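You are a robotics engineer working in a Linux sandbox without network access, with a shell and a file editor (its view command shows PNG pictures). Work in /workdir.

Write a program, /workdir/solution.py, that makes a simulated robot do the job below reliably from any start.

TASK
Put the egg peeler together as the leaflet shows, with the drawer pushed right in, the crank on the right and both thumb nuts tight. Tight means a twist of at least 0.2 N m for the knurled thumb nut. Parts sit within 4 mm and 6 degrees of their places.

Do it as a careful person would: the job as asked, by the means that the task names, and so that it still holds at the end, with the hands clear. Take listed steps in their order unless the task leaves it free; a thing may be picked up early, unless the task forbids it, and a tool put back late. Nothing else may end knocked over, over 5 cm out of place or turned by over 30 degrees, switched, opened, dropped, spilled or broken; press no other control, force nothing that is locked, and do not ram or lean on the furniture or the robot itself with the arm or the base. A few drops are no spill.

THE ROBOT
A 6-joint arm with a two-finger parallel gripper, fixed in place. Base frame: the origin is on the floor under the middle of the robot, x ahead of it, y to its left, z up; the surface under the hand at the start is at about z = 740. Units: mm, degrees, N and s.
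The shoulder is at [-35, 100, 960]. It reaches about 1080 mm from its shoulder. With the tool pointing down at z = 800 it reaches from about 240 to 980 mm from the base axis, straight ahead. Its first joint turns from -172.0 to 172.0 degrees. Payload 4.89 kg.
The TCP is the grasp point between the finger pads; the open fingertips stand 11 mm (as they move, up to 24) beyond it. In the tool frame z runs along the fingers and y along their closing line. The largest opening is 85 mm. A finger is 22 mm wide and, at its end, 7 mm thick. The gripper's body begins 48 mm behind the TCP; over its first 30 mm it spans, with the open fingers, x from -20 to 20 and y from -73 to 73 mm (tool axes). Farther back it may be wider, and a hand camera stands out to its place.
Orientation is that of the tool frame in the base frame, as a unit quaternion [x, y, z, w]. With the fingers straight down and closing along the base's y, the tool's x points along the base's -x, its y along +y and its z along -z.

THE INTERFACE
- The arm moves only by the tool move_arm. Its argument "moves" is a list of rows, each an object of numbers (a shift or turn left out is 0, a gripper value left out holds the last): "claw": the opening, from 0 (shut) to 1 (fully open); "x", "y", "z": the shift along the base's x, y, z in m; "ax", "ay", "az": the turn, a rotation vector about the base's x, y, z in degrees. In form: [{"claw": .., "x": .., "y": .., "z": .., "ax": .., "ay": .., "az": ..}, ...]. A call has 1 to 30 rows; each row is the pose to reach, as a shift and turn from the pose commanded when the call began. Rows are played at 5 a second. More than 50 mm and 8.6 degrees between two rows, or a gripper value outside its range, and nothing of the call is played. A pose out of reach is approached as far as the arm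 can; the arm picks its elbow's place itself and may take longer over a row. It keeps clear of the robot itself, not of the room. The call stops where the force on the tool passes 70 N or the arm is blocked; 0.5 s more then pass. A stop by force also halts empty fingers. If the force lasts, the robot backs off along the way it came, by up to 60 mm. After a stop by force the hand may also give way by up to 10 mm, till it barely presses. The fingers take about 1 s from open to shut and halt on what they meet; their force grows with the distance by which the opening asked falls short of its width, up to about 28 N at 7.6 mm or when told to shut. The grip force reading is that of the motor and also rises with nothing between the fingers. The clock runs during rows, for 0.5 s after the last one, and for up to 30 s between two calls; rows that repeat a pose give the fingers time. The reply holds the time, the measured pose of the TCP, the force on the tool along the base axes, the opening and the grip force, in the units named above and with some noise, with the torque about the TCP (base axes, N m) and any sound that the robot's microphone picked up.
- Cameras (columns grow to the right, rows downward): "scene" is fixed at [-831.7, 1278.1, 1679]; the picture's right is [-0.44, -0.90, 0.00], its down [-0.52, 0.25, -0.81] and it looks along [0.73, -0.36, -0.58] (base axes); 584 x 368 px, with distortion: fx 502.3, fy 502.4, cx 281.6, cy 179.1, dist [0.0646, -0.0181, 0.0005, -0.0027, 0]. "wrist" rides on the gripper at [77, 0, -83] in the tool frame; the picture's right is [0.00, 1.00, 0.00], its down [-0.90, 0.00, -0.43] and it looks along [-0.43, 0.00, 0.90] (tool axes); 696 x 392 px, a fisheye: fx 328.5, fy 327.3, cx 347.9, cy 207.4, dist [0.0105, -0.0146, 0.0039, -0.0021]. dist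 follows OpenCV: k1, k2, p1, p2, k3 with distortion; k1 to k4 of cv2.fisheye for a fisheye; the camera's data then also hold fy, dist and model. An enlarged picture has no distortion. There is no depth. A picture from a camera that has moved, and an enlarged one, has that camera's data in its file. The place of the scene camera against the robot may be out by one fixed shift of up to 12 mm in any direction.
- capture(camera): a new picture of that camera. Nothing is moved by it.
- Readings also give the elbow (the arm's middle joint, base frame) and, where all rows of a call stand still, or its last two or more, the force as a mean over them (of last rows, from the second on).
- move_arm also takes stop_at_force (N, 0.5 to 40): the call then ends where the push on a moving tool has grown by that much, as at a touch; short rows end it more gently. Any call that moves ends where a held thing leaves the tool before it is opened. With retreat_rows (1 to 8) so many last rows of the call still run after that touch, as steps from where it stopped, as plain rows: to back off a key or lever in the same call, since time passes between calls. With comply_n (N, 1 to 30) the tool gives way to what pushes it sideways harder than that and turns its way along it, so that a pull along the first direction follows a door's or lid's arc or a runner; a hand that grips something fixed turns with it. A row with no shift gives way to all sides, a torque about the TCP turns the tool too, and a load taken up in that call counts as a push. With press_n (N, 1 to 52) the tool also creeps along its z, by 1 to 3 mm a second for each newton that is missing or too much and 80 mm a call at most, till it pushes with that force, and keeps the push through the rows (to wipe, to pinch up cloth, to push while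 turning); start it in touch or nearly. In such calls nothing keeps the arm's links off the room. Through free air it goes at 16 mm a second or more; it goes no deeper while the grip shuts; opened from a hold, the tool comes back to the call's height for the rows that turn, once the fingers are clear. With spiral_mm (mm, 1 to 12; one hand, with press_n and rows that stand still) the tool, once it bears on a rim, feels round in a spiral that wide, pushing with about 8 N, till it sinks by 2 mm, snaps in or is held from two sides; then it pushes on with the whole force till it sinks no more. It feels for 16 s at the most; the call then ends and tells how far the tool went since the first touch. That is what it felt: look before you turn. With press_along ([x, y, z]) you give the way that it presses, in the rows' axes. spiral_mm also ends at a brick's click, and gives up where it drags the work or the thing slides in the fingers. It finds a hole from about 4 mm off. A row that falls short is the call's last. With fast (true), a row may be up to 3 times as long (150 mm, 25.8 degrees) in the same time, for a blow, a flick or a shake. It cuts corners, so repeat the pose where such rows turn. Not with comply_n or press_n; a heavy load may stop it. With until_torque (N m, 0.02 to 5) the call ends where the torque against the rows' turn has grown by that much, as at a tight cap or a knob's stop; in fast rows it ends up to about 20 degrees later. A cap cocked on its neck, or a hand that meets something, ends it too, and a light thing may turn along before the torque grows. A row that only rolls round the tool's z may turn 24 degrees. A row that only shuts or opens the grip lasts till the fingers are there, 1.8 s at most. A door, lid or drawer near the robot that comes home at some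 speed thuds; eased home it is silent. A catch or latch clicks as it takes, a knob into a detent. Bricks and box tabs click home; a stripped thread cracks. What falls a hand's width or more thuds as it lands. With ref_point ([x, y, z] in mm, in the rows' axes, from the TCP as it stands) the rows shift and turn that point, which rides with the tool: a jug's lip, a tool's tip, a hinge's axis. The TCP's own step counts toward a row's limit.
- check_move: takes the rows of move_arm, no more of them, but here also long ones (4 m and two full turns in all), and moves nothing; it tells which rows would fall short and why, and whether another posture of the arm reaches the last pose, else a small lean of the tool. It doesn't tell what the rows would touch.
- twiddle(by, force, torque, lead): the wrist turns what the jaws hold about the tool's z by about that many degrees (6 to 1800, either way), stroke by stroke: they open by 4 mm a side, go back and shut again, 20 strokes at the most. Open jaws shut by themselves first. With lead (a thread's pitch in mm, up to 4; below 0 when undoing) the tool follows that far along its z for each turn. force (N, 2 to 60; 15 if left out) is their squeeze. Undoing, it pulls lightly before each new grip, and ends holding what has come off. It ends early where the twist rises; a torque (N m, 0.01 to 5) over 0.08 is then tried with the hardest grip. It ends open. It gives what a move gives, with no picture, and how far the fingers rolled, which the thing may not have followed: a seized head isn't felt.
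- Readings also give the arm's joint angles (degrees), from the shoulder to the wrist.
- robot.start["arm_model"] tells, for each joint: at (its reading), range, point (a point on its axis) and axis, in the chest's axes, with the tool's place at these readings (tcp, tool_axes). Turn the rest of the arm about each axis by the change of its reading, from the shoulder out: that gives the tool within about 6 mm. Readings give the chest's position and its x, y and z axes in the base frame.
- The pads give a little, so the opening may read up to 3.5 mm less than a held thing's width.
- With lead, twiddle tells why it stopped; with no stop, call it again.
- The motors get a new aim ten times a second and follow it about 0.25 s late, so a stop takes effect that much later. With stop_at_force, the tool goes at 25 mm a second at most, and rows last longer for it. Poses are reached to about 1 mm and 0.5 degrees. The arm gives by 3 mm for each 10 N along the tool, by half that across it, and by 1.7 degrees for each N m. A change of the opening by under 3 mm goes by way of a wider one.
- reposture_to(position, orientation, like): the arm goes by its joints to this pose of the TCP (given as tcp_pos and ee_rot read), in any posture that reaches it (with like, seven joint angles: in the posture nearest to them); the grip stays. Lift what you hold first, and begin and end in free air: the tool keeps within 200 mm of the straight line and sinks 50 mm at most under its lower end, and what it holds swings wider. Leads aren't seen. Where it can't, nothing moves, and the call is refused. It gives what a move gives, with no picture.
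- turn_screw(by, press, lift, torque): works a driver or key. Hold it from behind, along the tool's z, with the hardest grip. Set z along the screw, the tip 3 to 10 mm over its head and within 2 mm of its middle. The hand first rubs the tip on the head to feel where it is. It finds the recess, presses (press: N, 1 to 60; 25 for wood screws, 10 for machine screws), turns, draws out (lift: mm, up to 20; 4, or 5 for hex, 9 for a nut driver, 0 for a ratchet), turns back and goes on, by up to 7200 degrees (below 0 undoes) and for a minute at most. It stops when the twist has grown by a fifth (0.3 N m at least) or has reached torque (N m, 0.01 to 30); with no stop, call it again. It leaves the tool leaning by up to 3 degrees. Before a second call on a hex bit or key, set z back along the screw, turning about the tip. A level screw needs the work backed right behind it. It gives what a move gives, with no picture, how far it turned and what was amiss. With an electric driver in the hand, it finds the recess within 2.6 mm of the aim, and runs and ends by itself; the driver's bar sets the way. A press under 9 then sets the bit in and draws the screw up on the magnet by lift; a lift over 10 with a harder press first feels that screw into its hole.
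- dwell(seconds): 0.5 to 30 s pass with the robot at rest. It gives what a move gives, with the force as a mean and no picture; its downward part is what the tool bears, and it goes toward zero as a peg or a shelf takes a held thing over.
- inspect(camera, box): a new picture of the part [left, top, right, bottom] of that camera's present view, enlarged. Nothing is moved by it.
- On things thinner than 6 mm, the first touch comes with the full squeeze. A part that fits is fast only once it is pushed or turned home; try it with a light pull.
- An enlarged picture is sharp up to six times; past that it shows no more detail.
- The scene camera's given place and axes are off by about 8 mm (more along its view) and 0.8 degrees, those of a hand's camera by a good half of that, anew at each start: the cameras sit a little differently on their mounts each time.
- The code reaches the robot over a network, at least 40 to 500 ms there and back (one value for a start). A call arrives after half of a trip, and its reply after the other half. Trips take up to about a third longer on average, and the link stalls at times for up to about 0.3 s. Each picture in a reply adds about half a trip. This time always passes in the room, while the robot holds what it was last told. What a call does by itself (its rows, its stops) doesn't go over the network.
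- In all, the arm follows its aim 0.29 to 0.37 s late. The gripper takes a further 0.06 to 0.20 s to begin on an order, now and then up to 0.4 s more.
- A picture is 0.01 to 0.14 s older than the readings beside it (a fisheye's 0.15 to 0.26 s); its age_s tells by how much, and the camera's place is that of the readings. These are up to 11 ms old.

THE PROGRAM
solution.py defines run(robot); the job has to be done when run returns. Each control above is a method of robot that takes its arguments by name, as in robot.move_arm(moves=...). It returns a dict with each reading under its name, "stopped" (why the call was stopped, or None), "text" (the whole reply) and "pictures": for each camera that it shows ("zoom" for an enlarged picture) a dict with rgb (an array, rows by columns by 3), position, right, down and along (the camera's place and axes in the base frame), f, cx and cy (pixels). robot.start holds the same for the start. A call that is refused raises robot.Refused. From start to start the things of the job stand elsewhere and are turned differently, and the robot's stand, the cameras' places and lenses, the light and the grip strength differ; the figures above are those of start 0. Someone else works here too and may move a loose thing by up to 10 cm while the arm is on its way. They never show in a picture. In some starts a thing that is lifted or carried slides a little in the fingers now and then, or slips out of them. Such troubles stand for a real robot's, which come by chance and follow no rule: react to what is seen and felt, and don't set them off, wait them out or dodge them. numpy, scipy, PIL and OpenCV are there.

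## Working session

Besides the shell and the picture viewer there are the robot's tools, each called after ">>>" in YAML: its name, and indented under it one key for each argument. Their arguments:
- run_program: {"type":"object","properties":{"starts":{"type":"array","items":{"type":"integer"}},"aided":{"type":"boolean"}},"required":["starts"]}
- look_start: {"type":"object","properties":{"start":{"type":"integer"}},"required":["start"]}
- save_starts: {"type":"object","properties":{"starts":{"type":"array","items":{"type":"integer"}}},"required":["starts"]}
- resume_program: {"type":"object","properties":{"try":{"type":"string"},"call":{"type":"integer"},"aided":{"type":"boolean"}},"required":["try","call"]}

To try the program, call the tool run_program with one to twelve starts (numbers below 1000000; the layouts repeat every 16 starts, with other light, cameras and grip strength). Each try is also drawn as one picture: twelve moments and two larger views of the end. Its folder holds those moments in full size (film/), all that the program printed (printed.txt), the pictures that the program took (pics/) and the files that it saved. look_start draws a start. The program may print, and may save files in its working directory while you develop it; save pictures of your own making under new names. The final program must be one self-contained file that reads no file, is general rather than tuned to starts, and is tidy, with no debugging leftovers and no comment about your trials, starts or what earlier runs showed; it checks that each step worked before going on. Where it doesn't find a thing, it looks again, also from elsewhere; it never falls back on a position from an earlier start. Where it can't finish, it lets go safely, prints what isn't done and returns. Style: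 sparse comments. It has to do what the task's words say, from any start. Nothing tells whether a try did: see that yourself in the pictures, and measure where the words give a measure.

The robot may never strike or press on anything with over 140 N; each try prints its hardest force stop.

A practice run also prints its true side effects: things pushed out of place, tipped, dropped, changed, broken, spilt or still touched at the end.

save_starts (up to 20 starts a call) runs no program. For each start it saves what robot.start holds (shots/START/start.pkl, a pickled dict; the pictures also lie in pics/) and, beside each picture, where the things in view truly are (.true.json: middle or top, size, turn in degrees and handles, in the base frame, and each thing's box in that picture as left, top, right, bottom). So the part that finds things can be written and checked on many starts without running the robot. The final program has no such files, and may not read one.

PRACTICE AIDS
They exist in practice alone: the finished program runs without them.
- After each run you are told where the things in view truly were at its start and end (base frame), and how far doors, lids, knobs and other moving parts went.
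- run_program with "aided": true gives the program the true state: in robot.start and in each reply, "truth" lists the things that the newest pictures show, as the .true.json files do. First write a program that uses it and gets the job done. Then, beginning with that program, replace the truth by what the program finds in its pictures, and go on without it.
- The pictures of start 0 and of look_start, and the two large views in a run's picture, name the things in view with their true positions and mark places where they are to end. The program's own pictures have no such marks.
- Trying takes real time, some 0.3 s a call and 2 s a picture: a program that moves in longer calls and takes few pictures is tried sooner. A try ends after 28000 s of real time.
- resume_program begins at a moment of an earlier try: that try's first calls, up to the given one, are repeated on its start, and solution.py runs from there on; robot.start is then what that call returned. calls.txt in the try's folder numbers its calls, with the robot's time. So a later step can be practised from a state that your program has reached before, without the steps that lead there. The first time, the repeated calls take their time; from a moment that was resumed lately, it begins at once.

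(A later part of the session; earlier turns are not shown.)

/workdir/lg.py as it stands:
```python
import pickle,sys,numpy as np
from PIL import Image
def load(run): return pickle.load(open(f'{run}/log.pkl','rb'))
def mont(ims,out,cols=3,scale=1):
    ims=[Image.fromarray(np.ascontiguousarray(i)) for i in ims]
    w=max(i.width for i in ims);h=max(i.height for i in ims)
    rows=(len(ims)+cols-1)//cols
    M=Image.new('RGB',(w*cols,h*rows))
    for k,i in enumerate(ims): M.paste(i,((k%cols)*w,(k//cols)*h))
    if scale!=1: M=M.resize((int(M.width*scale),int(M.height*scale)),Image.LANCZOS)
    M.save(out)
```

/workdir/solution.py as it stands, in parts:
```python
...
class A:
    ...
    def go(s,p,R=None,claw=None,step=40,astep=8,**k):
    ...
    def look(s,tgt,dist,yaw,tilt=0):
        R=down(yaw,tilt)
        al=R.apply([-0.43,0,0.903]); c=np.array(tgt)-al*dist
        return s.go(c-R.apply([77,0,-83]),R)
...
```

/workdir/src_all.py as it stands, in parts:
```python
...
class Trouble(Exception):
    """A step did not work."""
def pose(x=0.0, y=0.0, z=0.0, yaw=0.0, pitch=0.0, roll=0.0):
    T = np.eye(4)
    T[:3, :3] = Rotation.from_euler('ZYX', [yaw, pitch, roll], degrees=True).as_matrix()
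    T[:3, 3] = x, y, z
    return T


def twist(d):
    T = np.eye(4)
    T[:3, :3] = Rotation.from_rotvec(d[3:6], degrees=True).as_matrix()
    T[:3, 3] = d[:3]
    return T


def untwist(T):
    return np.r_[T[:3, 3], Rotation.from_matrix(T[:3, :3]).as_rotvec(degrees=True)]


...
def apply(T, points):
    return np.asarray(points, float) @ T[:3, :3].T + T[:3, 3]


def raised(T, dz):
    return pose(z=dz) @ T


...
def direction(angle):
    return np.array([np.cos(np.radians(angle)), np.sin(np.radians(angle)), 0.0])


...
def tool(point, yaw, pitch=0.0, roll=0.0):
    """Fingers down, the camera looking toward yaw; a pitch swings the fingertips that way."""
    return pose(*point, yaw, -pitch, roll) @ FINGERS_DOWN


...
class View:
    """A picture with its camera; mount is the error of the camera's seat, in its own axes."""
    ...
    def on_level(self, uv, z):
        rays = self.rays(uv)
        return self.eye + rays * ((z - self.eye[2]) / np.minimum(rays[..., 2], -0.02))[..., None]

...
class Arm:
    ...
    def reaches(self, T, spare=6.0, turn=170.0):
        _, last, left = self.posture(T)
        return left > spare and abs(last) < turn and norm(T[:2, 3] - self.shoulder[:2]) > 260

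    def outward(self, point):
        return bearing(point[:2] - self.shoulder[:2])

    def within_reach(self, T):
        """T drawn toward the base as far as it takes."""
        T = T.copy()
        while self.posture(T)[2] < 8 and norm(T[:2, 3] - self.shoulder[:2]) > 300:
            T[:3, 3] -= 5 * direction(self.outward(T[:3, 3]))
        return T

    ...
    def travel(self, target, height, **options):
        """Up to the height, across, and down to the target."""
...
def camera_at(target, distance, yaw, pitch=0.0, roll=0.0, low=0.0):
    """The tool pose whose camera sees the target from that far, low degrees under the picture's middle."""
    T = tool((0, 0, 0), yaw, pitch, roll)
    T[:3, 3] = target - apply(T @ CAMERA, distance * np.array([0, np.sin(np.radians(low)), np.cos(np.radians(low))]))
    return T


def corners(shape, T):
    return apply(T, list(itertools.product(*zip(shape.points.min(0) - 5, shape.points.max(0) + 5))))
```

```bash
cd /workdir; cat src/c_vision.py src/e_arm.py; cat dev.py
```

```text
# ---------------------------------------------------------------- fitting shapes to pictures

CAMERA = np.array([[0, -0.9025, -0.4308, 77], [1, 0, 0, 0], [0, -0.4308, 0.9025, -83], [0, 0, 0, 1]])


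class View:
    """A picture with its camera; mount is the error of the camera's seat, in its own axes."""

    def __init__(self, picture, hand=None, gap=85.0, mount=np.eye(4)):
        self.rgb, self.hand, self.gap = np.asarray(picture['rgb']), hand, gap
        self.given = np.eye(4)
        axes = np.array([picture['right'], picture['down'], picture['along']], float).T
        self.given[:3, :3], self.given[:3, 3] = Rotation.from_matrix(axes).as_matrix(), picture['position']
        self.focal = np.array([picture['f'], picture.get('fy', picture['f'])], float)
        self.centre = np.array([picture['cx'], picture['cy']], float)
        self.model, self.dist = picture.get('model'), picture.get('dist')
        self.T = self.given @ mount
        self.tones = {}

    @property
    def eye(self):
        return self.T[:3, 3]

    def pixels(self, v):
        k = self.dist
        if self.model == 'fisheye':
            r = norm(v[..., :2]) + 1e-9
            t = np.arctan2(r, v[..., 2]).clip(0, 1.3)
            xy = v[..., :2] * (t * np.polyval([*k[3::-1], 1], t * t) / r)[..., None]
        else:
            xy = v[..., :2] / v[..., 2:].clip(1e-3)
            if self.model:
                xy = xy * np.polyval([k[1], k[0], 1], (xy * xy).sum(-1).clip(0, 1.5))[..., None]
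        return xy * self.focal + self.centre

    def project(self, points):
        return self.pixels(apply(inv(self.T), points))

    def rays(self, uv):
        bent, k = (np.asarray(uv, float) - self.centre) / self.focal, self.dist
        size = r = norm(bent) + 1e-9
        if self.model:
            for _ in range(5):
                r = size / np.polyval([*k[3::-1], 1] if self.model == 'fisheye' else [k[1], k[0], 1], r * r)
        t = r if self.model == 'fisheye' else np.arctan(r)
        return np.concatenate([bent * (np.sin(t) / size)[..., None], np.cos(t)[..., None]], -1) @ self.T[:3, :3].T

    def on_level(self, uv, z):
        rays = self.rays(uv)
        return self.eye + rays * ((z - self.eye[2]) / np.minimum(rays[..., 2], -0.02))[..., None]

    def inside(self, uv, margin=3.0):
        height, width = self.rgb.shape[:2]
        ok = (uv > margin).all(-1) & (uv[..., 0] < width - 1 - margin) & (uv[..., 1] < height - 1 - margin)
        return ok & (norm((uv - self.centre) / self.focal) < 1.0) if self.model == 'fisheye' else ok

    def hidden(self, points, others=()):
        hidden = np.zeros(len(points), bool)
        hand = [] if self.hand is None else [(hand_shape(self.gap), self.hand)]
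        for shape, T in [*others, *hand]:
            hidden |= shape.hides(apply(inv(T), points), apply(inv(T), self.eye))
        return hidden

    def tone(self, kind):
        """The picture as log colours; 'hue' plays brightness down."""
        if kind not in self.tones:
            image = np.log(cv2.GaussianBlur(self.rgb.astype(np.float32), (0, 0), 0.9) + 25)
            if kind == 'hue':
                image = 2.5 * (image - 0.9 * image.mean(2, keepdims=True))
            self.tones[kind] = image
        return self.tones[kind]


def sample(image, uv):
    uv = uv.astype(np.float32)
    return cv2.remap(image, uv[..., 0], uv[..., 1], cv2.INTER_LINEAR, borderMode=cv2.BORDER_REPLICATE)


class Probes:
    """Edge strength across each visible edge point of a shape, and how the point moves with the pose."""

    def __init__(self, shape, T, view, reach, others=(), thin=1):
        points, tangents = (a[::thin] for a in shape.outline(apply(inv(T), view.eye)))
        world = apply(T, points)
        keep = view.inside(view.project(world)) & ~view.hidden(world, others)
        points, tangents = points[keep], tangents[keep]
        self.count = len(points)
        if not self.count:
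            return
        M = inv(view.T) @ T
        local = apply(M, points)
        self.uv = view.pixels(local)
        along = unit(view.pixels(local + 0.1 * tangents @ M[:3, :3].T) - self.uv)
        self.across = along[:, ::-1] * [1, -1]
        slope = np.stack([((view.pixels(local + 0.01 * e) - self.uv) * self.across).sum(1) * 100
                          for e in (X, Y, Z)], 1)
        self.scale = norm(slope)
        own = slope @ M[:3, :3]
        self.by_pose = np.c_[own, np.radians(np.cross(points, own))]
        self.by_mount = -np.c_[slope, np.radians(np.cross(local, slope))]
        self.half = int(np.clip(reach * np.median(self.scale), 4, 150))
        steps = np.arange(-self.half - 1, self.half + 2)[None, :, None]
        line = self.uv[:, None] + steps * self.across[:, None]
        image = view.tone(shape.tone)
        a, b, c = (sample(image, line + k * along[:, None]) for k in (-1.5, 0, 1.5))
        mean = (a + b + c) / 3
        self.slope = norm(mean[:, 2:] - mean[:, :-2]) / 2
        clean = (self.slope - 0.5 * norm(c - a)[:, 1:-1] / 3).clip(0) * view.inside(line[:, 1:-1], 1)
        self.strength = clean ** 2 / (clean ** 2 + 0.022 ** 2)

    def offsets(self, spread):
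        """The nearest good edge to each point, in pixels, and its weight."""
        g = self.slope
        peak = (g[:, 1:-1] >= g[:, :-2]) & (g[:, 1:-1] > g[:, 2:])
        steps = np.arange(1 - self.half, self.half)
        merit = peak * self.strength[:, 1:-1] * g[:, 1:-1] ** 0.3 / (1 + (steps / spread[:, None]) ** 2)
        rows, best = np.arange(self.count), merit.argmax(1)
        left, mid, right = (g[rows, best + k] for k in range(3))
        fine = (0.5 * (left - right) / (left - 2 * mid + right - 1e-9)).clip(-0.5, 0.5)
        return steps[best] + fine, self.strength[rows, best + 1] * peak[rows, best]


class Fit:
    def __init__(self, T, support=0.0, count=0, sigma=np.full(6, np.inf), mount=None):
        self.T, self.support, self.count, self.sigma, self.mount = T, support, count, sigma, mount


def scan(shape, T, views, spans, steps, others=()):
    """The pose on a grid about T at which most edge points meet an edge."""
    grid = np.array(list(itertools.product(*(np.arange(-int(s / h), int(s / h) + 1) * h
                                             for s, h in zip(spans, steps)))), np.float32)
    lever = np.radians(norm(shape.points).max())
    reach, blur = norm(spans[:3]) + lever * norm(spans[3:]), 0.4 * max(steps[:3])
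    total = np.zeros(len(grid))
    for view in views:
        p = Probes(shape, T, view, reach, others, max(1, len(shape.points) // 250))
        if p.count:
            width = max(1, int(round(blur * np.median(p.scale))))
            peaks = p.strength * (p.slope >= ndimage.maximum_filter1d(p.slope, 3, axis=1))
            soft = ndimage.gaussian_filter1d(ndimage.maximum_filter1d(peaks, 2 * width + 1, axis=1), width, axis=1)
            soft = np.pad(soft - 0.5 * ndimage.uniform_filter1d(soft, 12 * width + 1, axis=1), ((0, 0), (1, 1)))
            at = np.rint(grid @ p.by_pose.T.astype(np.float32) + p.half + 1).astype(np.int32).clip(0, 2 * p.half + 2)
            total += soft[np.arange(p.count), at].sum(1)
    total -= 1e-3 * norm(grid)
    return T @ twist(grid[total.argmax()].astype(float))


def refine(shape, T, views, freedom, others=(), spreads=(2.0, 1.2, 0.7, 0.4, 0.3, 0.3), mount=None):
    """Least squares on the edges. freedom holds each axis's prior spread; a given mount is fitted too."""
    weight = 1 / np.maximum(np.r_[freedom, [8] * 3, [1] * 3], 1e-3) ** 2
    size, start, fit = 6 if mount is None else 12, T, Fit(T)
    for spread in spreads:
        rows, errors, weights, hits = [], [], [], []
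        for view in views:
            p = Probes(shape, T, view, 3 * spread, others)
            if p.count:
                wide = np.maximum(spread * p.scale, 0.7)
                offset, good = p.offsets(wide)
                rows.append(np.c_[p.by_pose, p.by_mount][:, :size])
                errors.append(offset)
                weights.append(good / (1 + (offset / wide) ** 2) ** 2 / (4 * wide ** 2))
                hits.append(good * (np.abs(offset) < np.maximum(0.6 * p.scale, 1.0)))
        if not rows:
            return Fit(T)
        J, e, w, hit = map(np.concatenate, (rows, errors, weights, hits))
        drift = np.r_[untwist(inv(start) @ T), np.zeros(6) if mount is None else untwist(mount)]
        H = J.T @ (J * w[:, None]) + np.diag(weight[:size])
        d = np.linalg.solve(H, J.T @ (w * e) - (weight * drift)[:size])
        T = T @ twist(d)
        if mount is not None:
            mount = mount @ twist(d[6:])
            for view in views:
                view.T = view.given @ mount
        fit = Fit(T, float(hit.mean()), len(hit), np.sqrt(np.diag(np.linalg.inv(H))), mount)
    return fit


# ---------------------------------------------------------------- the arm

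MAX_GAP = 85.0


class Arm:
    """Moves the tool along straight paths, and takes the hand camera's pictures."""

    def __init__(self, robot):
        self.robot, self.reading = robot, robot.start
        self.aim, self.aim_trust = self.T, 1
        self.mount = np.eye(4)
        self.lens = robot.start['pictures']['wrist']
        self.lens_shift = np.array(self.lens['position']) - (self.T @ CAMERA)[:3, 3]
        model = robot.start['arm_model']
        points, axis = np.array(model['point']), np.array(model['axis'][1])
        flat = points - np.outer(points @ axis, axis)
        self.shoulder = points[0] + robot.start['chest position']
        self.span = norm(flat[3] - flat[1]) + norm(flat[4] - flat[3])
        self.offset, self.wrist = (points[6] - points[0]) @ axis, norm(flat[6] - flat[4] - (flat[6] - flat[4])[2] * Z)
        self.length = (points[4] - model['tcp']) @ -np.array(model['tool_axes'][2])

    @property
    def T(self):
        T = pose(*self.reading['tcp_pos'])
        T[:3, :3] = Rotation.from_quat(self.reading['ee_rot']).as_matrix()
        return T

    @property
    def gap(self):
        return self.reading['finger_gap']

    @property
    def force(self):
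        return np.array(self.reading.get('mean force', self.reading['ft_force']))

    def posture(self, T):
        """The first and last joint's angles at T, and the reach that is left."""
        w = T[:3, 3] - self.length * T[:3, 2] - self.shoulder
        first = bearing(w) - np.degrees(np.arcsin(min(1.0, self.offset / norm(w[:2]))))
        side = direction(first + 90)
        link = unit(np.cross(side, T[:3, 2]))
        last = np.degrees(np.arctan2(np.cross(link, T[:3, 0]) @ T[:3, 2], link @ T[:3, 0]))
        return first, last, self.span - norm(w + self.wrist * link - self.offset * side)

    def reaches(self, T, spare=6.0, turn=170.0):
        _, last, left = self.posture(T)
        return left > spare and abs(last) < turn and norm(T[:2, 3] - self.shoulder[:2]) > 260

    def outward(self, point):
        return bearing(point[:2] - self.shoulder[:2])

    def within_reach(self, T):
        """T drawn toward the base as far as it takes."""
        T = T.copy()
        while self.posture(T)[2] < 8 and norm(T[:2, 3] - self.shoulder[:2]) > 300:
            T[:3, 3] -= 5 * direction(self.outward(T[:3, 3]))
        return T

    def unwound(self, T):
        first, last, _ = self.posture(T)
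        angles = tool_angles(T)
        angles[0] = first - last + wrap(angles[0] - first + last)
        return np.r_[T[:3, 3], angles]

    def call(self, name, **arguments):
        try:
            self.reading = getattr(self.robot, name)(**arguments)
        except self.robot.Refused as error:
            raise Trouble(f'{name} was refused: {error}')
        return self.reading

    def lose_aim(self):
        self.aim, self.aim_trust = self.T, 1

    def play(self, poses, gap=None, **options):
        """One call; returns why it stopped, or None."""
        rows = []
        for T in poses:
            turn = Rotation.from_matrix(T[:3, :3] @ self.aim[:3, :3].T).as_rotvec(degrees=True)
            values = map(float, [*(T[:3, 3] - self.aim[:3, 3]) / 1000, *turn])
            rows.append(dict(zip(('x', 'y', 'z', 'ax', 'ay', 'az'), values)))
            if gap is not None:
                rows[-1]['claw'] = float(np.clip(gap / MAX_GAP, 0, 1))
        start = self.aim
        stopped = self.call('move_arm', moves=rows, **options)['stopped']
        self.aim = poses[-1].copy()
        if stopped:
            way = unit(self.aim[:3, 3] - start[:3, 3])
            self.aim[:3, 3] += way * ((self.T - self.aim)[:3, 3] @ way)
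        miss = untwist(inv(self.aim) @ self.T)
        if {'press_n', 'comply_n'} & set(options) or (stopped and (norm(miss[:3]) > 3 or norm(miss[3:]) > 1.5)):
            self.lose_aim()
        elif not stopped and norm(self.force) < 4 and norm(poses[-1][:3, 3] - start[:3, 3]) > 10:
            # The motors land about their aim, so the mean landing tells where that aim is.
            self.aim_trust = 1 if norm(miss[:3]) > 2.5 else self.aim_trust + 1
            self.aim = self.aim @ twist(miss / self.aim_trust)
        return stopped

    def move(self, *targets, gap=None, step=45.0, turn=8.0, rest=1, **options):
        poses, a = [], self.unwound(self.aim)
        for target in targets:
            b = self.unwound(target)
            n = int(max(1, np.ceil(norm(b[:3] - a[:3]) / step), np.ceil(np.abs(b[3:] - a[3:]).sum() / turn)))
            poses += [tool(v[:3], *v[3:]) for v in np.linspace(a, b, n + 1)[1:]]
            a = b
        poses += poses[-1:] * rest
        while poses:
            turned = [norm(untwist(inv(self.aim) @ T)[3:]) for T in poses[:30]]
            n = next((i for i, angle in enumerate(turned) if angle > 165), len(turned))
            stopped = self.play(poses[:n], gap, **options)
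            if stopped:
                return stopped
            poses = poses[n:]
        return None

    def go(self, *targets, **options):
        stopped = self.move(*targets, **options)
        if stopped:
            raise Trouble(f'the arm was stopped: {stopped}')

    def grip(self, gap):
        self.play([self.aim] * 3, gap)
        return self.gap

    def travel(self, target, height, **options):
        """Up to the height, across, and down to the target."""
        def column(T):
            rise = max(0.0, height - T[2, 3])
            while rise > 0 and self.posture(raised(T, rise))[2] < 8:
                rise -= 5
            return [raised(T, max(rise, 0)), self.within_reach(raised(T, max(0.0, height - T[2, 3])))]
        way = [self.aim] + column(self.aim) + column(target)[::-1] + [target]
        self.go(*[b for a, b in zip(way, way[1:]) if np.abs(a - b).max() > 1e-3] or [target], **options)

    def look(self, points=None, margin=12):
        """The whole picture, or the enlarged part of it that holds the points."""
        if points is None:
            picture = self.robot.capture(camera='wrist')['pictures']['wrist']
        else:
            view = View(self.lens)
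            view.T = self.T @ CAMERA @ self.mount
            uv, size = view.project(points), np.array(view.rgb.shape[1::-1])
            low, high = (uv.min(0) - margin).clip([120, 0], size - 60), (uv.max(0) + margin).clip(60, size - [120, 0])
            box = [int(v) for v in (*low, *np.maximum(high, low + 60))]
            picture = self.robot.inspect(camera='wrist', box=box)['pictures']['zoom']
        view = View({**picture, 'position': picture['position'] - self.lens_shift}, None, self.gap, self.mount)
        view.hand = view.given @ inv(CAMERA)
        return view


def camera_at(target, distance, yaw, pitch=0.0, roll=0.0, low=0.0):
    """The tool pose whose camera sees the target from that far, low degrees under the picture's middle."""
    T = tool((0, 0, 0), yaw, pitch, roll)
    T[:3, 3] = target - apply(T @ CAMERA, distance * np.array([0, np.sin(np.radians(low)), np.cos(np.radians(low))]))
    return T


def corners(shape, T):
    return apply(T, list(itertools.product(*zip(shape.points.min(0) - 5, shape.points.max(0) + 5))))

import glob,pickle,sys,json,time
src=''.join(open(f).read() for f in sorted(glob.glob('/workdir/src/[a-z]_*.py')))
exec(compile(src,'/workdir/src_all.py','exec'),globals())
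open('/workdir/src_all.py','w').write(src)
from lg import load,mont
def xview(l,mount=np.eye(4)):
    r=l[2]; H=np.eye(4); H[:3,:3]=Rotation.from_quat(r['ee_rot']).as_matrix(); H[:3,3]=r['tcp_pos']
    return View(l[1],H,r['finger_gap'],mount)
def draw(view,items,others=(),scale=1,im=None):
    im=cv2.resize(view.rgb,None,fx=scale,fy=scale,interpolation=cv2.INTER_CUBIC) if im is None else im
    for shape,T in items:
        p=Probes(shape,T,view,2,others)
        if not p.count: continue
        off,good=p.offsets(np.maximum(.4*p.scale,.7))
        for uv,o,g,s in zip(p.uv,off,good,p.scale):
            c=(0,255,0) if g>.4 and abs(o)<max(.6*s,1) else (255,0,0)
            cv2.circle(im,tuple(int(round(x*16)) for x in (uv+.5)*scale-.5),16,c,-1,cv2.LINE_AA,4)
    return im
np.set_printoptions(precision=2,suppress=True,linewidth=170)
```

```bash
cd /workdir; ls shots shots/0 shots/0/pics; cat shots/0/pics/000_scene.true.json | head -c 3500; echo; cat lay.py; cat lg.py; cat m.py; ls v | head -80
```

```text
shots:
0
1
10
11
12
13
14
15
2
3
4
5
6
7
8
9

shots/0:
pics
start.pkl

shots/0/pics:
000_scene.json
000_scene.png
000_scene.true.json
000_wrist.json
000_wrist.png
000_wrist.true.json
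{"time_s": 0.0, "things": [{"name": "egg peeler frame", "centre": [332.0, 825.0, 817.0], "size": [242.0, 130.0, 155.0], "yaw": -172.0, "tilt": 0, "foot_top_z": [740.0, 895.0], "box": [203, 134, 285, 224]}, {"name": "shell drawer", "centre": [150.0, 631.0, 757.0], "size": [200.0, 144.0, 34.0], "yaw": -71.0, "tilt": 0, "foot_top_z": [740.0, 774.0], "box": [290, 179, 364, 234]}, {"name": "rubber roller", "centre": [-31.0, 820.0, 761.0], "size": [238.0, 29.0, 29.0], "yaw": 47.0, "tilt": 0, "foot_top_z": [746.0, 775.0], "box": [257, 253, 349, 281]}, {"name": "rubber roller", "centre": [16.0, 776.0, 761.0], "size": [238.0, 29.0, 29.0], "yaw": 47.0, "tilt": 0, "foot_top_z": [746.0, 775.0], "box": [264, 237, 354, 263]}, {"name": "feed spiral with crank", "centre": [-72.0, 925.0, 752.0], "size": [288.0, 30.0, 69.0], "yaw": 44.0, "tilt": 82, "foot_top_z": [733.0, 772.0], "box": [220, 269, 328, 319]}, {"name": "bearing bar", "centre": [273.0, 522.0, 748.0], "size": [18.0, 130.0, 16.0], "yaw": -50.0, "tilt": 0, "foot_top_z": [740.0, 756.0], "box": [319, 170, 360, 187]}, {"name": "bearing bar", "centre": [307.0, 456.0, 748.0], "size": [18.0, 130.0, 16.0], "yaw": 107.0, "tilt": 0, "foot_top_z": [740.0, 756.0], "box": [334, 157, 369, 179]}, {"name": "copper spray pipe", "centre": [432.0, 404.0, 790.0], "size": [235.0, 20.0, 89.0], "yaw": 57.0, "tilt": 0, "foot_top_z": [746.0, 835.0], "box": [311, 123, 379, 146]}, {"name": "water funnel", "centre": [578.0, 619.0, 773.0], "size": [53.0, 53.0, 66.0], "yaw": 8.0, "tilt": 0, "foot_top_z": [740.0, 806.0], "box": [264, 122, 278, 144]}, {"name": "splash guard", "centre": [510.0, 355.0, 783.0], "size": [200.0, 4.0, 75.0], "yaw": 57.0, "tilt": 0, "foot_top_z": [746.0, 821.0], "box": [317, 114, 374, 136]}, {"name": "knurled thumb nut", "centre":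 [368.0, 619.0, 747.0], "size": [25.0, 24.0, 15.0], "yaw": 16.0, "tilt": 0, "foot_top_z": [740.0, 755.0], "box": [295, 167, 302, 174]}, {"name": "knurled thumb nut", "centre": [369.0, 522.0, 747.0], "size": [25.0, 24.0, 15.0], "yaw": -46.0, "tilt": 0, "foot_top_z": [740.0, 755.0], "box": [320, 160, 327, 167]}, {"name": "drying stand", "centre": [470.0, 380.0, 752.0], "size": [125.0, 270.0, 24.0], "yaw": -33.0, "tilt": 0, "foot_top_z": [740.0, 764.0], "box": [305, 130, 383, 154]}, {"name": "funnel block", "centre": [446.0, 587.0, 750.0], "size": [50.0, 50.0, 21.0], "yaw": -45.0, "tilt": 0, "foot_top_z": [740.0, 761.0], "box": [287, 149, 305, 164]}]}
from lg import *; from geo import *
import json
ims=[]
for s in range(16):
    d=pickle.load(open(f'shots/{s}/start.pkl','rb')); p=d['pictures']['scene']
    T=json.load(open(f'shots/{s}/pics/000_scene.true.json'))['things']
    a=np.radians(0 if s in(4,8) else 45); ex=np.array([np.sin(a),-np.cos(a),0]);ey=np.array([np.cos(a),np.sin(a),0])
    sc=.38
    xs=np.arange(-1000,600,1/sc);ys=np.arange(1200,250,-1/sc)
    X=xs[None,:,None]*ex+ys[:,None,None]*ey+[0,0,740]
    R=np.array([p['right'],p['down'],p['along']]);v=(X-p['position'])@R.T
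    K=np.array([[p['f'],0,p['cx']],[0,p['fy'],p['cy']],[0,0,1]])
    uv=cv2.projectPoints(v.reshape(-1,3),np.zeros(3),np.zeros(3),K,p['dist'])[0].reshape(v.shape[:2]+(2,)).astype(np.float32)
    im=cv2.remap(p['rgb'],uv[...,0],uv[...,1],1)
    im=np.clip(im*1.2,0,255).astype(np.uint8)
    px=lambda q:(int((np.dot(q[:2],ex[:2])+1000)*sc),int((1200-np.dot(q[:2],ey[:2]))*sc))
    def rect(c,yaw,x0,x1,y0,y1,col):
        r=Rot.from_euler('z',yaw,degrees=True)
        cv2.polylines(im,[np.array([px(r.apply([x,y,0])+c) for x,y in[(x0,y0),(x1,y0),(x1,y1),(x0,y1)]])],True,col,1)
    for t in T:
        z=t['size']; w=z[2] if 'spiral' in t['name'] else z[1]
        rect(t['centre'],t['yaw'],-z[0]/2,z[0]/2,-w/2,w/2,(255,255,0))
        if 'frame' in t['name']: rect(t['centre'],t['yaw'],-100,100,-215,-65,(255,0,0))
    cv2.circle(im,px(np.array([60,0])),int(930*sc),(0,255,0),1)
    cv2.putText(im,str(s),(5,25),0,.8,(255,255,255),2)
    ims.append(im)
mont(ims[:8]+[],'v/a.png',3);mont(ims[8:],'v/b.png',3)
import pickle,sys,numpy as np
from PIL import Image
def load(run): return pickle.load(open(f'{run}/log.pkl','rb'))
def mont(ims,out,cols=3,scale=1):
    ims=[Image.fromarray(np.ascontiguousarray(i)) for i in ims]
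    w=max(i.width for i in ims);h=max(i.height for i in ims)
    rows=(len(ims)+cols-1)//cols
    M=Image.new('RGB',(w*cols,h*rows))
    for k,i in enumerate(ims): M.paste(i,((k%cols)*w,(k//cols)*h))
    if scale!=1: M=M.resize((int(M.width*scale),int(M.height*scale)),Image.LANCZOS)
    M.save(out)
import sys
from PIL import Image
def montage(files,out,cols=2,scale=1):
    ims=[Image.open(f).convert('RGB') for f in files]
    w=max(i.width for i in ims);h=max(i.height for i in ims)
    rows=(len(ims)+cols-1)//cols
    M=Image.new('RGB',(w*cols,h*rows))
    for k,i in enumerate(ims): M.paste(i,((k%cols)*w,(k//cols)*h))
    if scale!=1: M=M.resize((int(M.width*scale),int(M.height*scale)),Image.LANCZOS)
    M.save(out)
if __name__=='__main__':
    montage(sys.argv[4:],sys.argv[1],int(sys.argv[2]),float(sys.argv[3]))
a.png
b.png
```

View /workdir/start0/pics/000_scene.png

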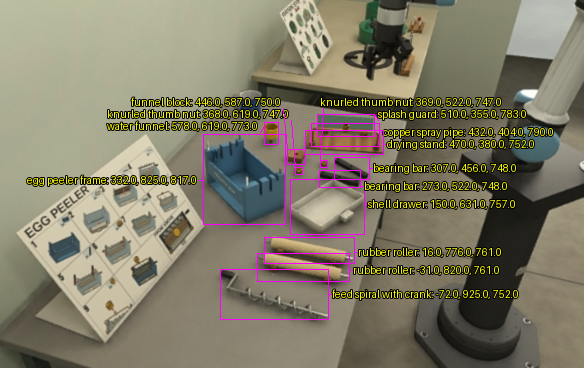

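```bash
cd /workdir; python lay.py; cat geo.py; cat solution.py | head -60
```

```text
import numpy as np, cv2
from scipy.spatial.transform import Rotation as Rot
from scipy.optimize import least_squares
class Cam:
    def __init__(s,p,he=None):
        s.d=p; s.rgb=p['rgb']
        R=np.array([p['right'],p['down'],p['along']],float).T
        u,_,v=np.linalg.svd(R); s.R0=u@v; s.c0=np.array(p['position'],float)
        s.f=np.array([p['f'],p.get('fy',p['f'])]); s.pp=np.array([p['cx'],p['cy']])
        s.model=p.get('model'); s.k=p.get('dist')
        s.set(he)
    def set(s,he):
        if he is None: s.R,s.c=s.R0,s.c0
        else: s.R=s.R0@Rot.from_rotvec(he[3:6]).as_matrix(); s.c=s.c0+s.R0@he[:3]
    def proj(s,X):
        v=(np.asarray(X,float)-s.c)@s.R
        if s.model=='fisheye':
            r=np.hypot(v[...,0],v[...,1])+1e-9; t=np.arctan2(r,v[...,2]); k=s.k
            td=t*(1+t**2*(k[0]+t**2*(k[1]+t**2*(k[2]+t**2*k[3]))))
            return v[...,:2]*(td/r)[...,None]*s.f+s.pp
        return v[...,:2]/v[...,2:]*s.f+s.pp
    def local(s,uv):
        x=(np.asarray(uv,float)-s.pp)/s.f
        if s.model=='fisheye':
            td=np.linalg.norm(x,axis=-1)+1e-9; t=td.copy(); k=s.k
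            for _ in range(6): t=td/(1+t**2*(k[0]+t**2*(k[1]+t**2*(k[2]+t**2*k[3]))))
            return np.concatenate([x*(np.sin(t)/td)[...,None],np.cos(t)[...,None]],-1)
        v=np.concatenate([x,np.ones(x.shape[:-1]+(1,))],-1); return v/np.linalg.norm(v,axis=-1,keepdims=True)
    def ray(s,uv): return s.local(uv)@s.R.T
    def onz(s,uv,z):
        d=s.ray(uv); return s.c+d*((z-s.c[2])/d[...,2])[...,None]
def calib(cams,verbose=True):
    sift=cv2.SIFT_create(1500,contrastThreshold=0.02)
    F=[]
    for c in cams:
        k,d=sift.detectAndCompute(cv2.cvtColor(c.rgb,cv2.COLOR_RGB2GRAY),None)
        F.append((c.local(np.array([x.pt for x in k])),d))
    bf=cv2.BFMatcher(); M=[]
    for i in range(len(cams)):
        for j in range(i):
            if np.linalg.norm(cams[i].c0-cams[j].c0)<30: continue
            m=[a for a,b in bf.knnMatch(F[i][1],F[j][1],k=2) if a.distance<.7*b.distance]
            if len(m)>3: M.append((i,j,F[i][0][[a.queryIdx for a in m]],F[j][0][[a.trainIdx for a in m]]))
    def res(h):
        for c in cams: c.set(h)
        out=[]
        for i,j,a,b in M:
            A=a@cams[i].R.T;B=b@cams[j].R.T;t=cams[j].c-cams[i].c
            n1=np.cross(t,A);n2=np.cross(t,B)
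            out.append((n1*B).sum(1)/np.sqrt((n1**2).sum(1)+(n2**2).sum(1))*1000)
        return np.concatenate(out)
    h=np.zeros(6)
    for fs in (8,3,1,.5):
        h=least_squares(res,h,loss='cauchy',f_scale=fs,x_scale=[1,1,1,.003,.003,.003]).x
    r=res(h)
    if verbose: print(h[:3],np.degrees(h[3:]),len(r),(abs(r)<1).sum(),np.median(abs(r[abs(r)<3])))
    return h
def ortho(cam,o,ex,ey,xr,yr,s=5,grid=10):
    xs=np.arange(xr[0]*s,xr[1]*s+1)/s; ys=np.arange(yr[1]*s,yr[0]*s-1,-1)/s
    X=np.array(o)+xs[None,:,None]*np.array(ex)+ys[:,None,None]*np.array(ey)
    uv=cam.proj(X).astype(np.float32)
    im=cv2.remap(cam.rgb,uv[...,0],uv[...,1],cv2.INTER_CUBIC)
    if grid:
        ov=im.copy()
        for x in range(-400,400,grid):
            if xr[0]<=x<=xr[1]:
                u=int(round((x-xr[0])*s)); cv2.line(ov,(u,0),(u,len(ys)),(255,0,0),1); cv2.putText(im,str(x),(u+2,12),0,.4,(255,255,0),1);cv2.putText(ov,str(x),(u+2,12),0,.4,(255,255,0),1)
            if yr[0]<=x<=yr[1]:
                v=int(round((yr[1]-x)*s)); cv2.line(ov,(0,v),(len(xs),v),(255,0,0),1); cv2.putText(im,str(x),(2,v-2),0,.4,(255,255,0),1);cv2.putText(ov,str(x),(2,v-2),0,.4,(255,255,0),1)
        im=cv2.addWeighted(im,.65,ov,.35,0)
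    return im
import numpy as np, pickle
from scipy.spatial.transform import Rotation as Rot
def down(yaw, tilt=0, roll=0):
    # yaw: direction in which the camera looks (tool -x)
    return Rot.from_euler('z',yaw,degrees=True)*Rot.from_euler('y',-tilt,degrees=True)*Rot.from_euler('x',roll,degrees=True)*Rot.from_quat([0,1,0,0])
class A:
    def __init__(s,robot):
        s.r=robot; s.last=robot.start; s.log=[]
    @property
    def p(s): return np.array(s.last['tcp_pos'])
    @property
    def R(s): return Rot.from_quat(s.last['ee_rot'])
    def go(s,p,R=None,claw=None,step=40,astep=8,**k):
        p=np.array(p,float); R=R or s.R
        for _ in range(5):
            d=p-s.p; rv=(R*s.R.inv()).as_rotvec(degrees=True)
            n=int(max(1,np.ceil(np.linalg.norm(d)/step),np.ceil(np.linalg.norm(rv)/astep)))
            rows=[]
            for i in range(1,min(n,28)+1):
                f=i/n
                row=dict(x=d[0]*f/1e3,y=d[1]*f/1e3,z=d[2]*f/1e3,ax=rv[0]*f,ay=rv[1]*f,az=rv[2]*f)
                if claw is not None: row['claw']=claw
                rows.append({a:float(b) for a,b in row.items()})
            rows+= [rows[-1]]*2
            s.last=s.r.move_arm(moves=rows,**k)
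            if s.last['stopped']: print('STOP',s.last['text']); break
            if n<=28: break
        return s.last
    def look(s,tgt,dist,yaw,tilt=0):
        R=down(yaw,tilt)
        al=R.apply([-0.43,0,0.903]); c=np.array(tgt)-al*dist
        return s.go(c-R.apply([77,0,-83]),R)
    def shot(s,name,box=None,cam='wrist'):
        r=s.r.inspect(camera=cam,box=box) if box is not None else s.r.capture(camera=cam)
        p=list(r['pictures'].values())[0]
        s.log.append((name,p,dict(s.last,pictures=None)))
        return p
    def save(s,f='log.pkl'):
        pickle.dump(s.log,open(f,'wb'))
    def zoomat(s,name,tgt,half):
        R=s.R; c=s.p+R.apply([77,0,-83]); d=R.inv().apply(np.array(tgt)-c)
        v=np.array([d[1],d@[-.9025,0,-.4308],d@[-.4308,0,.9025]])
        th=np.arccos(v[2]/np.linalg.norm(v)); u=v[:2]/max(1e-9,np.linalg.norm(v[:2]))*th*328+[348,207]
        h=np.arctan(half/np.linalg.norm(v))*328
        return s.shot(name,[int(max(0,u[0]-h)),int(max(0,u[1]-h)),int(min(696,u[0]+h)),int(min(392,u[1]+h))])
def run(robot):
    a=A(robot)
    def truth():
        r=robot.capture(camera='scene')
        t=[t for t in r['truth'] if 'frame' in t['name']][0]
        return np.array(t['centre']),t['yaw'],t['tilt']
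    def rep(tag):
        r=a.last
        print(tag,r['tcp_pos'],np.round((a.R*down(0).inv()).as_euler('xyz',degrees=True),1),r.get('mean force'),r['ft_torque'],r['finger_gap'],r['finger_force'],truth())
    for grip in ('back','side'):
        F,fy,_=truth()
        Rf=Rot.from_euler('z',fy,degrees=True)
        def fp(x,y,z): return Rf.apply([x,y,0])+[F[0],F[1],740+z]
        g,yaw=((0,63,87),fy+180) if grip=='back' else ((112,0,116),fy+90)
        a.go([a.p[0],a.p[1],1000],claw=.45)
```

View /workdir/v/a.png

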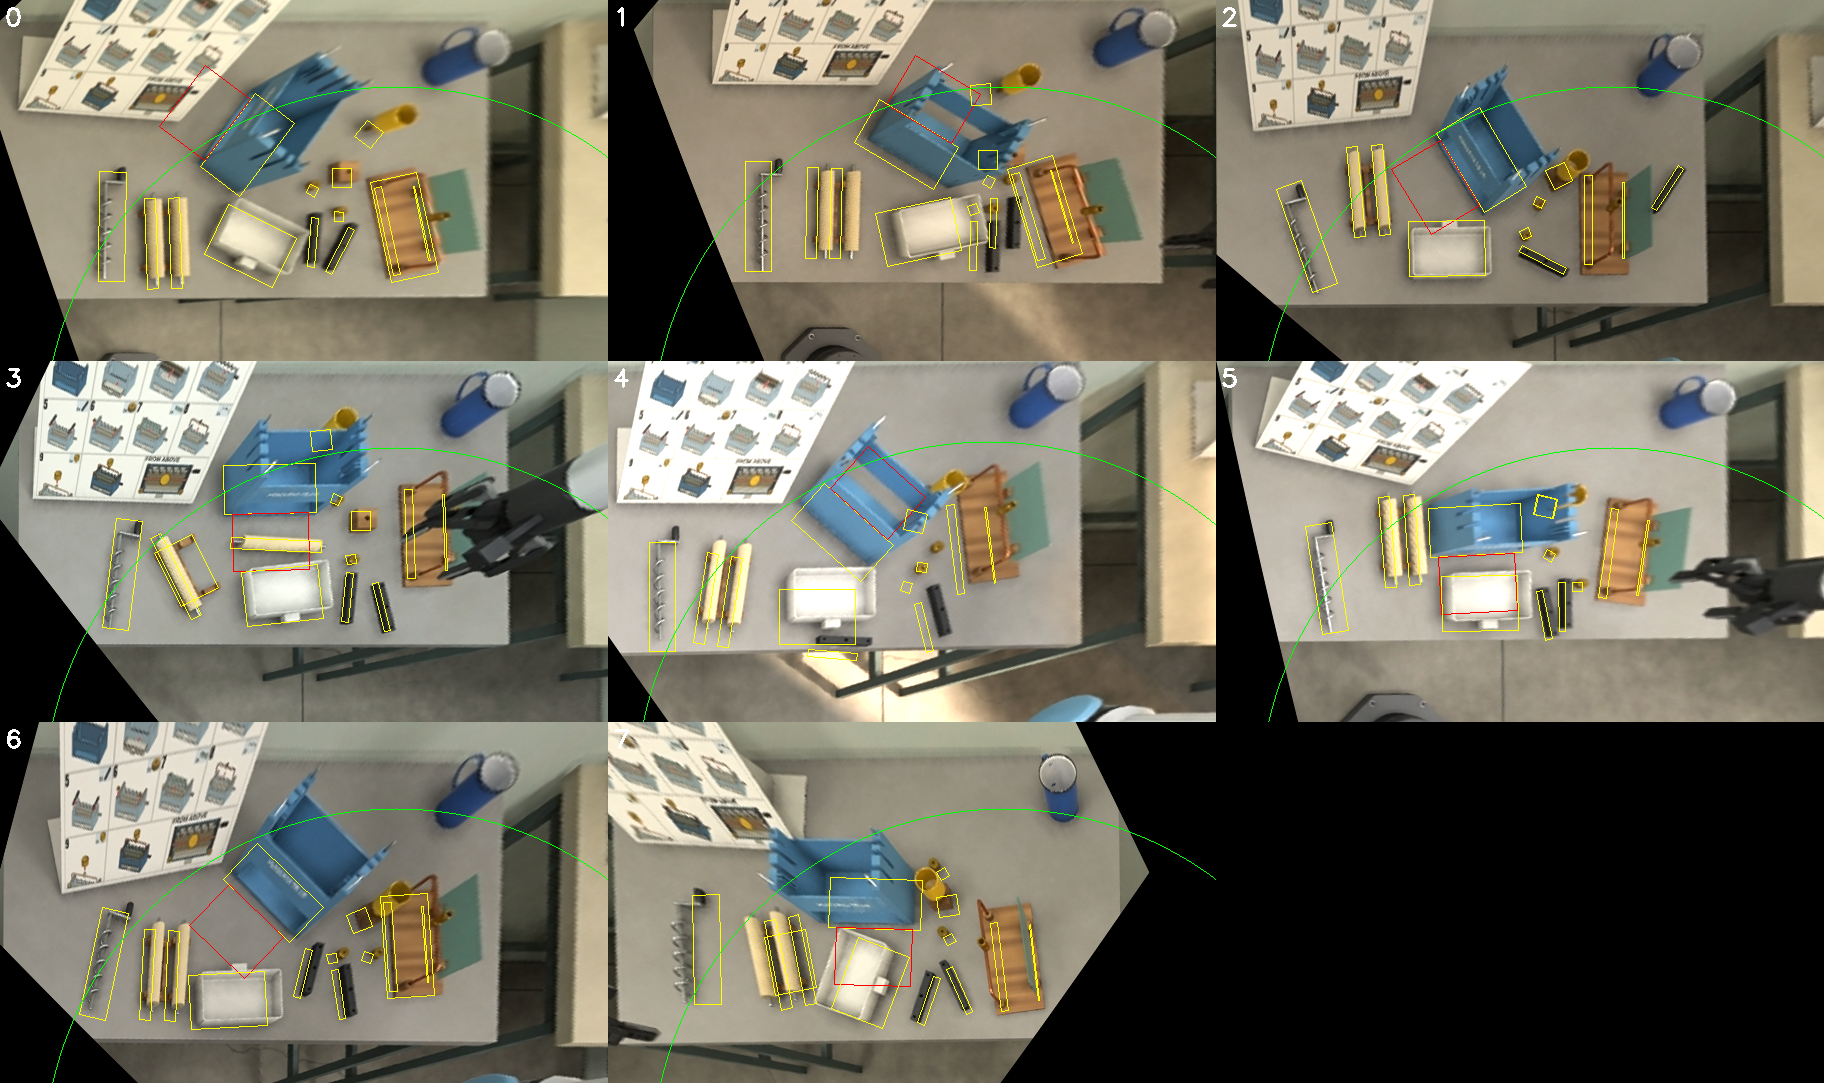

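View /workdir/v/b.png

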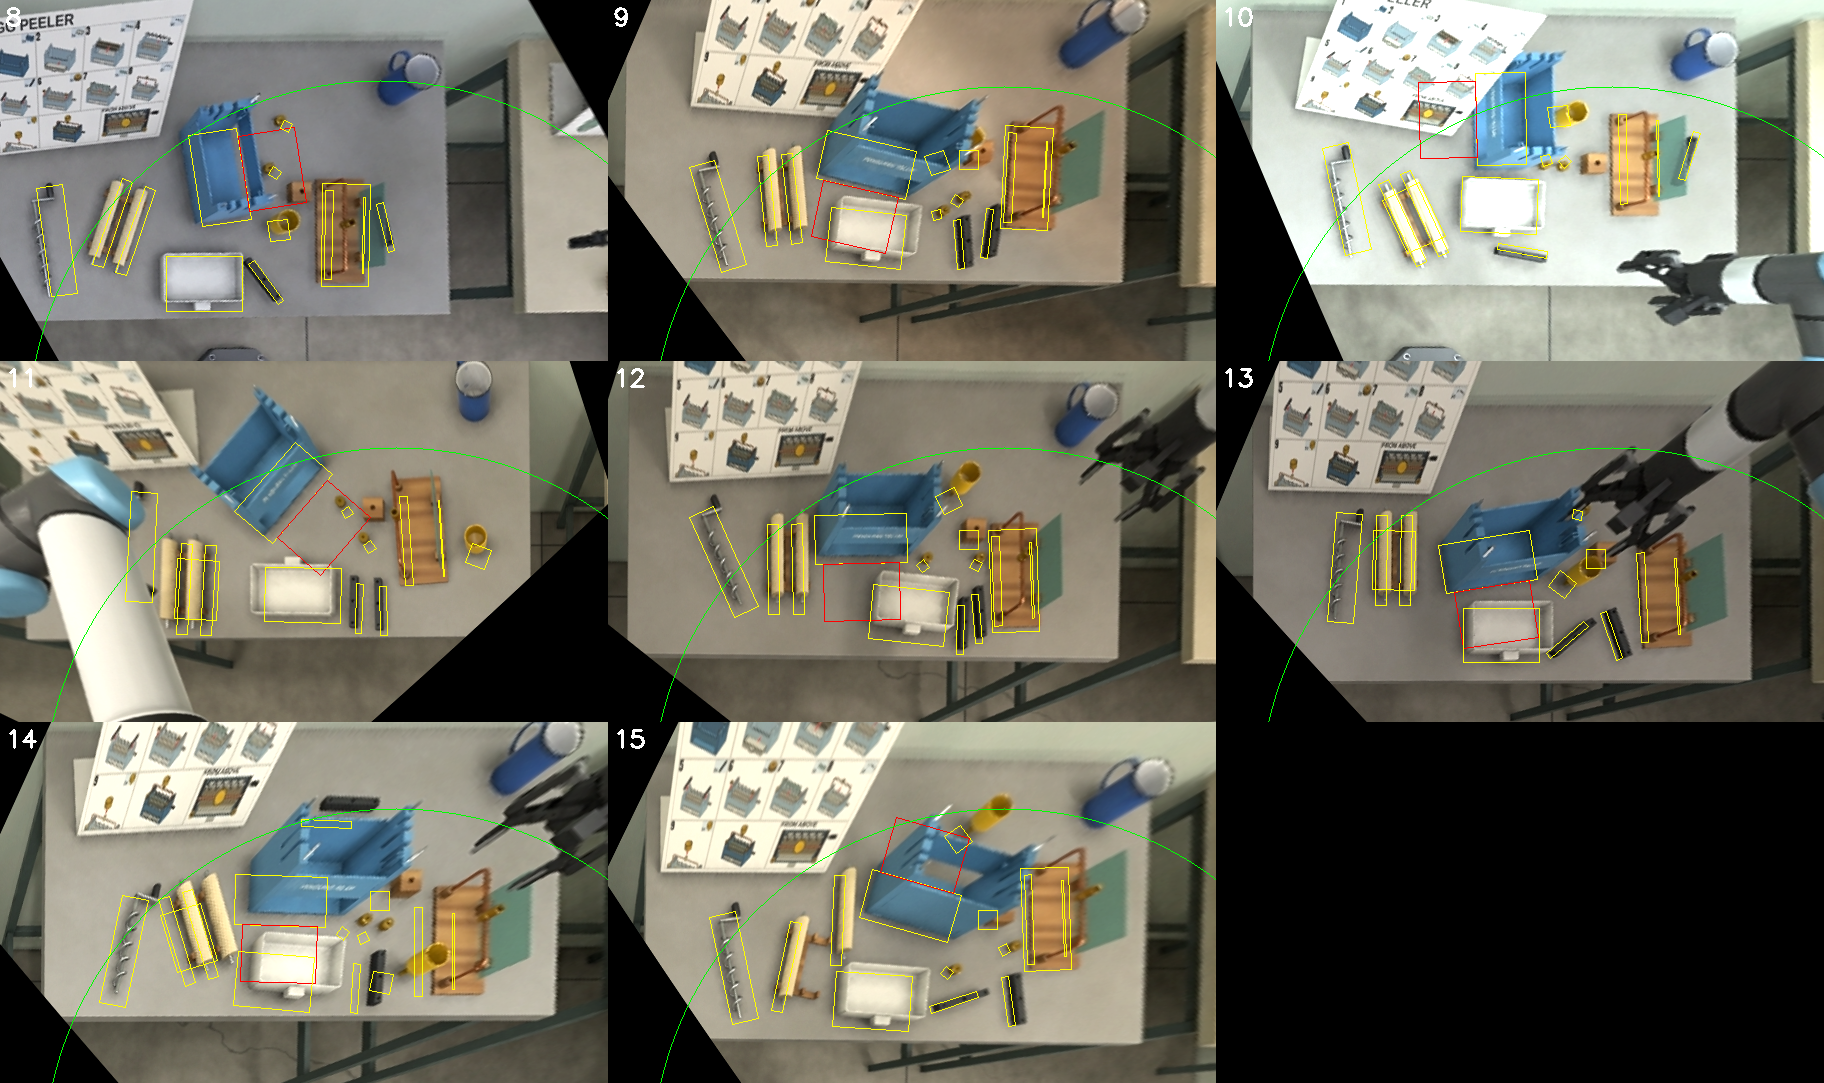

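```bash
cd /workdir; mkdir -p x; cat > x/collect.py <<'EOF'

# ---- data collection (practice only)
import pickle, time


def leaned(T, point, out, angle):
    axis = np.cross(direction(out), Z)
    return pose(*point) @ twist(np.r_[0, 0, 0, axis * angle]) @ pose(*-np.asarray(point)) @ T


def view_pose(arm, target, distance, yaw, pitch, floor, low=-10):
    for extra in range(0, 400, 20):
        for angle in range(0, 50, 5):
            T = leaned(camera_at(target, distance + extra, yaw, pitch, 0, low), target, arm.outward(target), angle)
            if arm.reaches(T) and T[2, 3] >= floor:
                return T
    raise Trouble('no view')


def run(robot):
    arm = Arm(robot)
    log, truth = [], {}
    real = robot.capture

    class Spy:
        Refused = robot.Refused
        start = robot.start
        def __getattr__(s, n):
            def f(**k):
                r = getattr(robot, n)(**k)
                if n in ('capture', 'inspect'):
                    s.last = r
                    for t in r.get('truth', []):
                        truth[t['name'], tuple(t['centre'])] = t
                return r
            return f
    arm.robot = spy = Spy()

    def shot(name, points=None):
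        v = arm.look(points)
        p = list(spy.last['pictures'].values())[0]
        log.append((name, {**p, 'position': np.array(p['position']) - arm.lens_shift}, dict(arm.reading, pictures=None)))
        print(name, arm.reading['t'], np.round(untwist(inv(arm.aim) @ arm.T), 2), arm.reading['joint angles'])
    scene = View(robot.start['pictures']['scene'])
    middle = arm.outward(scene.on_level(scene.centre, 740))
    arm.go(raised(arm.T, max(0, 1060 - arm.T[2, 3])), gap=85)
    for radius, pitch, fan in ((470, -20, (-39, -13, 13, 39)), (740, -12, (36, 12, -12, -36))):
        for a in fan:
            T = tool(arm.shoulder * [1, 1, 0] + radius * direction(middle + a) + 1050 * Z, middle + a, pitch)
            arm.go(arm.within_reach(T), rest=2)
            shot('survey')
    things = list(truth.values())
    f = [t for t in things if 'frame' in t['name']][0]
    F = pose(*f['centre'][:2], 740, f['yaw'])
    c = apply(F, 90 * Z)
    out = arm.outward(c)
    for dyaw, pitch, d in ((-140, -30, 280), (-75, 0, 250), (0, -25, 340), (0, 15, 240), (75, 0, 250)):
        arm.travel(view_pose(arm, c, d, out + dyaw, pitch, 970), 1000, rest=2)
        shot('calib', corners(FRAME, F))
    if CLOSE:
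        for t in sorted(things, key=lambda t: arm.outward(np.array(t['centre']))):
            if any(k in t['name'] for k in ('frame', 'stand', 'block', 'rest', 'leaf', 'mug')):
                continue
            c = np.array(t['centre'])
            r = max(t['size']) / 2
            yaw = t['yaw'] + (90 if 'bar' in t['name'] else 0)
            out = arm.outward(c)
            yaw = out + (yaw - out + 90) % 180 - 90 if r > 40 else out
            arm.travel(view_pose(arm, c, 180 + r * .6, yaw, -5, 930), 990, rest=2)
            shot(t['name'], c + np.array(list(itertools.product((-r, r), (-r, r), (0,)))))
    pickle.dump((log, list(truth.values())), open('log.pkl', 'wb'))
CLOSE = True
EOF
cat src/[a-z]_*.py x/collect.py > solution.py; python -c "
import pickle
for s in range(16):
    d=pickle.load(open(f'shots/{s}/start.pkl','rb')); print(s,d['tcp_pos'],d['ee_rot'],d['finger_gap'])
"
```

```text
0 [281.1, 395.5, 1079.0] [0.0, 1.0, 0.0, 0.0] 85.5
1 [302.6, 402.7, 1064.1] [0.0, 1.0, 0.0, 0.0] 85.2
2 [467.2, 130.2, 1129.6] [0.0, 1.0, 0.0, 0.0] 85.2
3 [200.1, 547.4, 1024.6] [0.0, 1.0, 0.0, 0.0] 85.1
4 [446.5, -142.7, 1076.6] [0.0, 1.0, 0.0, 0.0] 85.2
5 [231.3, 535.6, 1070.8] [0.0, 1.0, 0.0, 0.0] 85.0
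6 [528.6, 228.1, 1121.4] [0.0, 1.0, 0.0, 0.0] 85.1
7 [-69.4, 512.8, 1082.9] [0.0, 1.0, 0.001, 0.0] 85.0
8 [490.9, -180.3, 1026.6] [0.0, 1.0, 0.0, 0.0] 85.2
9 [471.4, 426.0, 1114.6] [0.0, 1.0, 0.0, 0.0] 85.1
10 [180.0, 457.6, 1044.1] [0.0, 1.0, 0.0, 0.0] 85.0
11 [99.7, 614.7, 1033.5] [0.0, 1.0, 0.0, 0.0] 85.1
12 [287.5, 435.2, 1128.8] [0.0, 1.0, 0.0, 0.0] 85.2
13 [154.6, 593.2, 1028.9] [0.0, 1.0, 0.0, 0.0] 85.4
14 [199.2, 504.4, 1034.4] [0.0, 1.0, 0.0, 0.0] 85.2
15 [435.6, 334.5, 1021.6] [0.0, 1.0, 0.0, 0.0] 85.3
```

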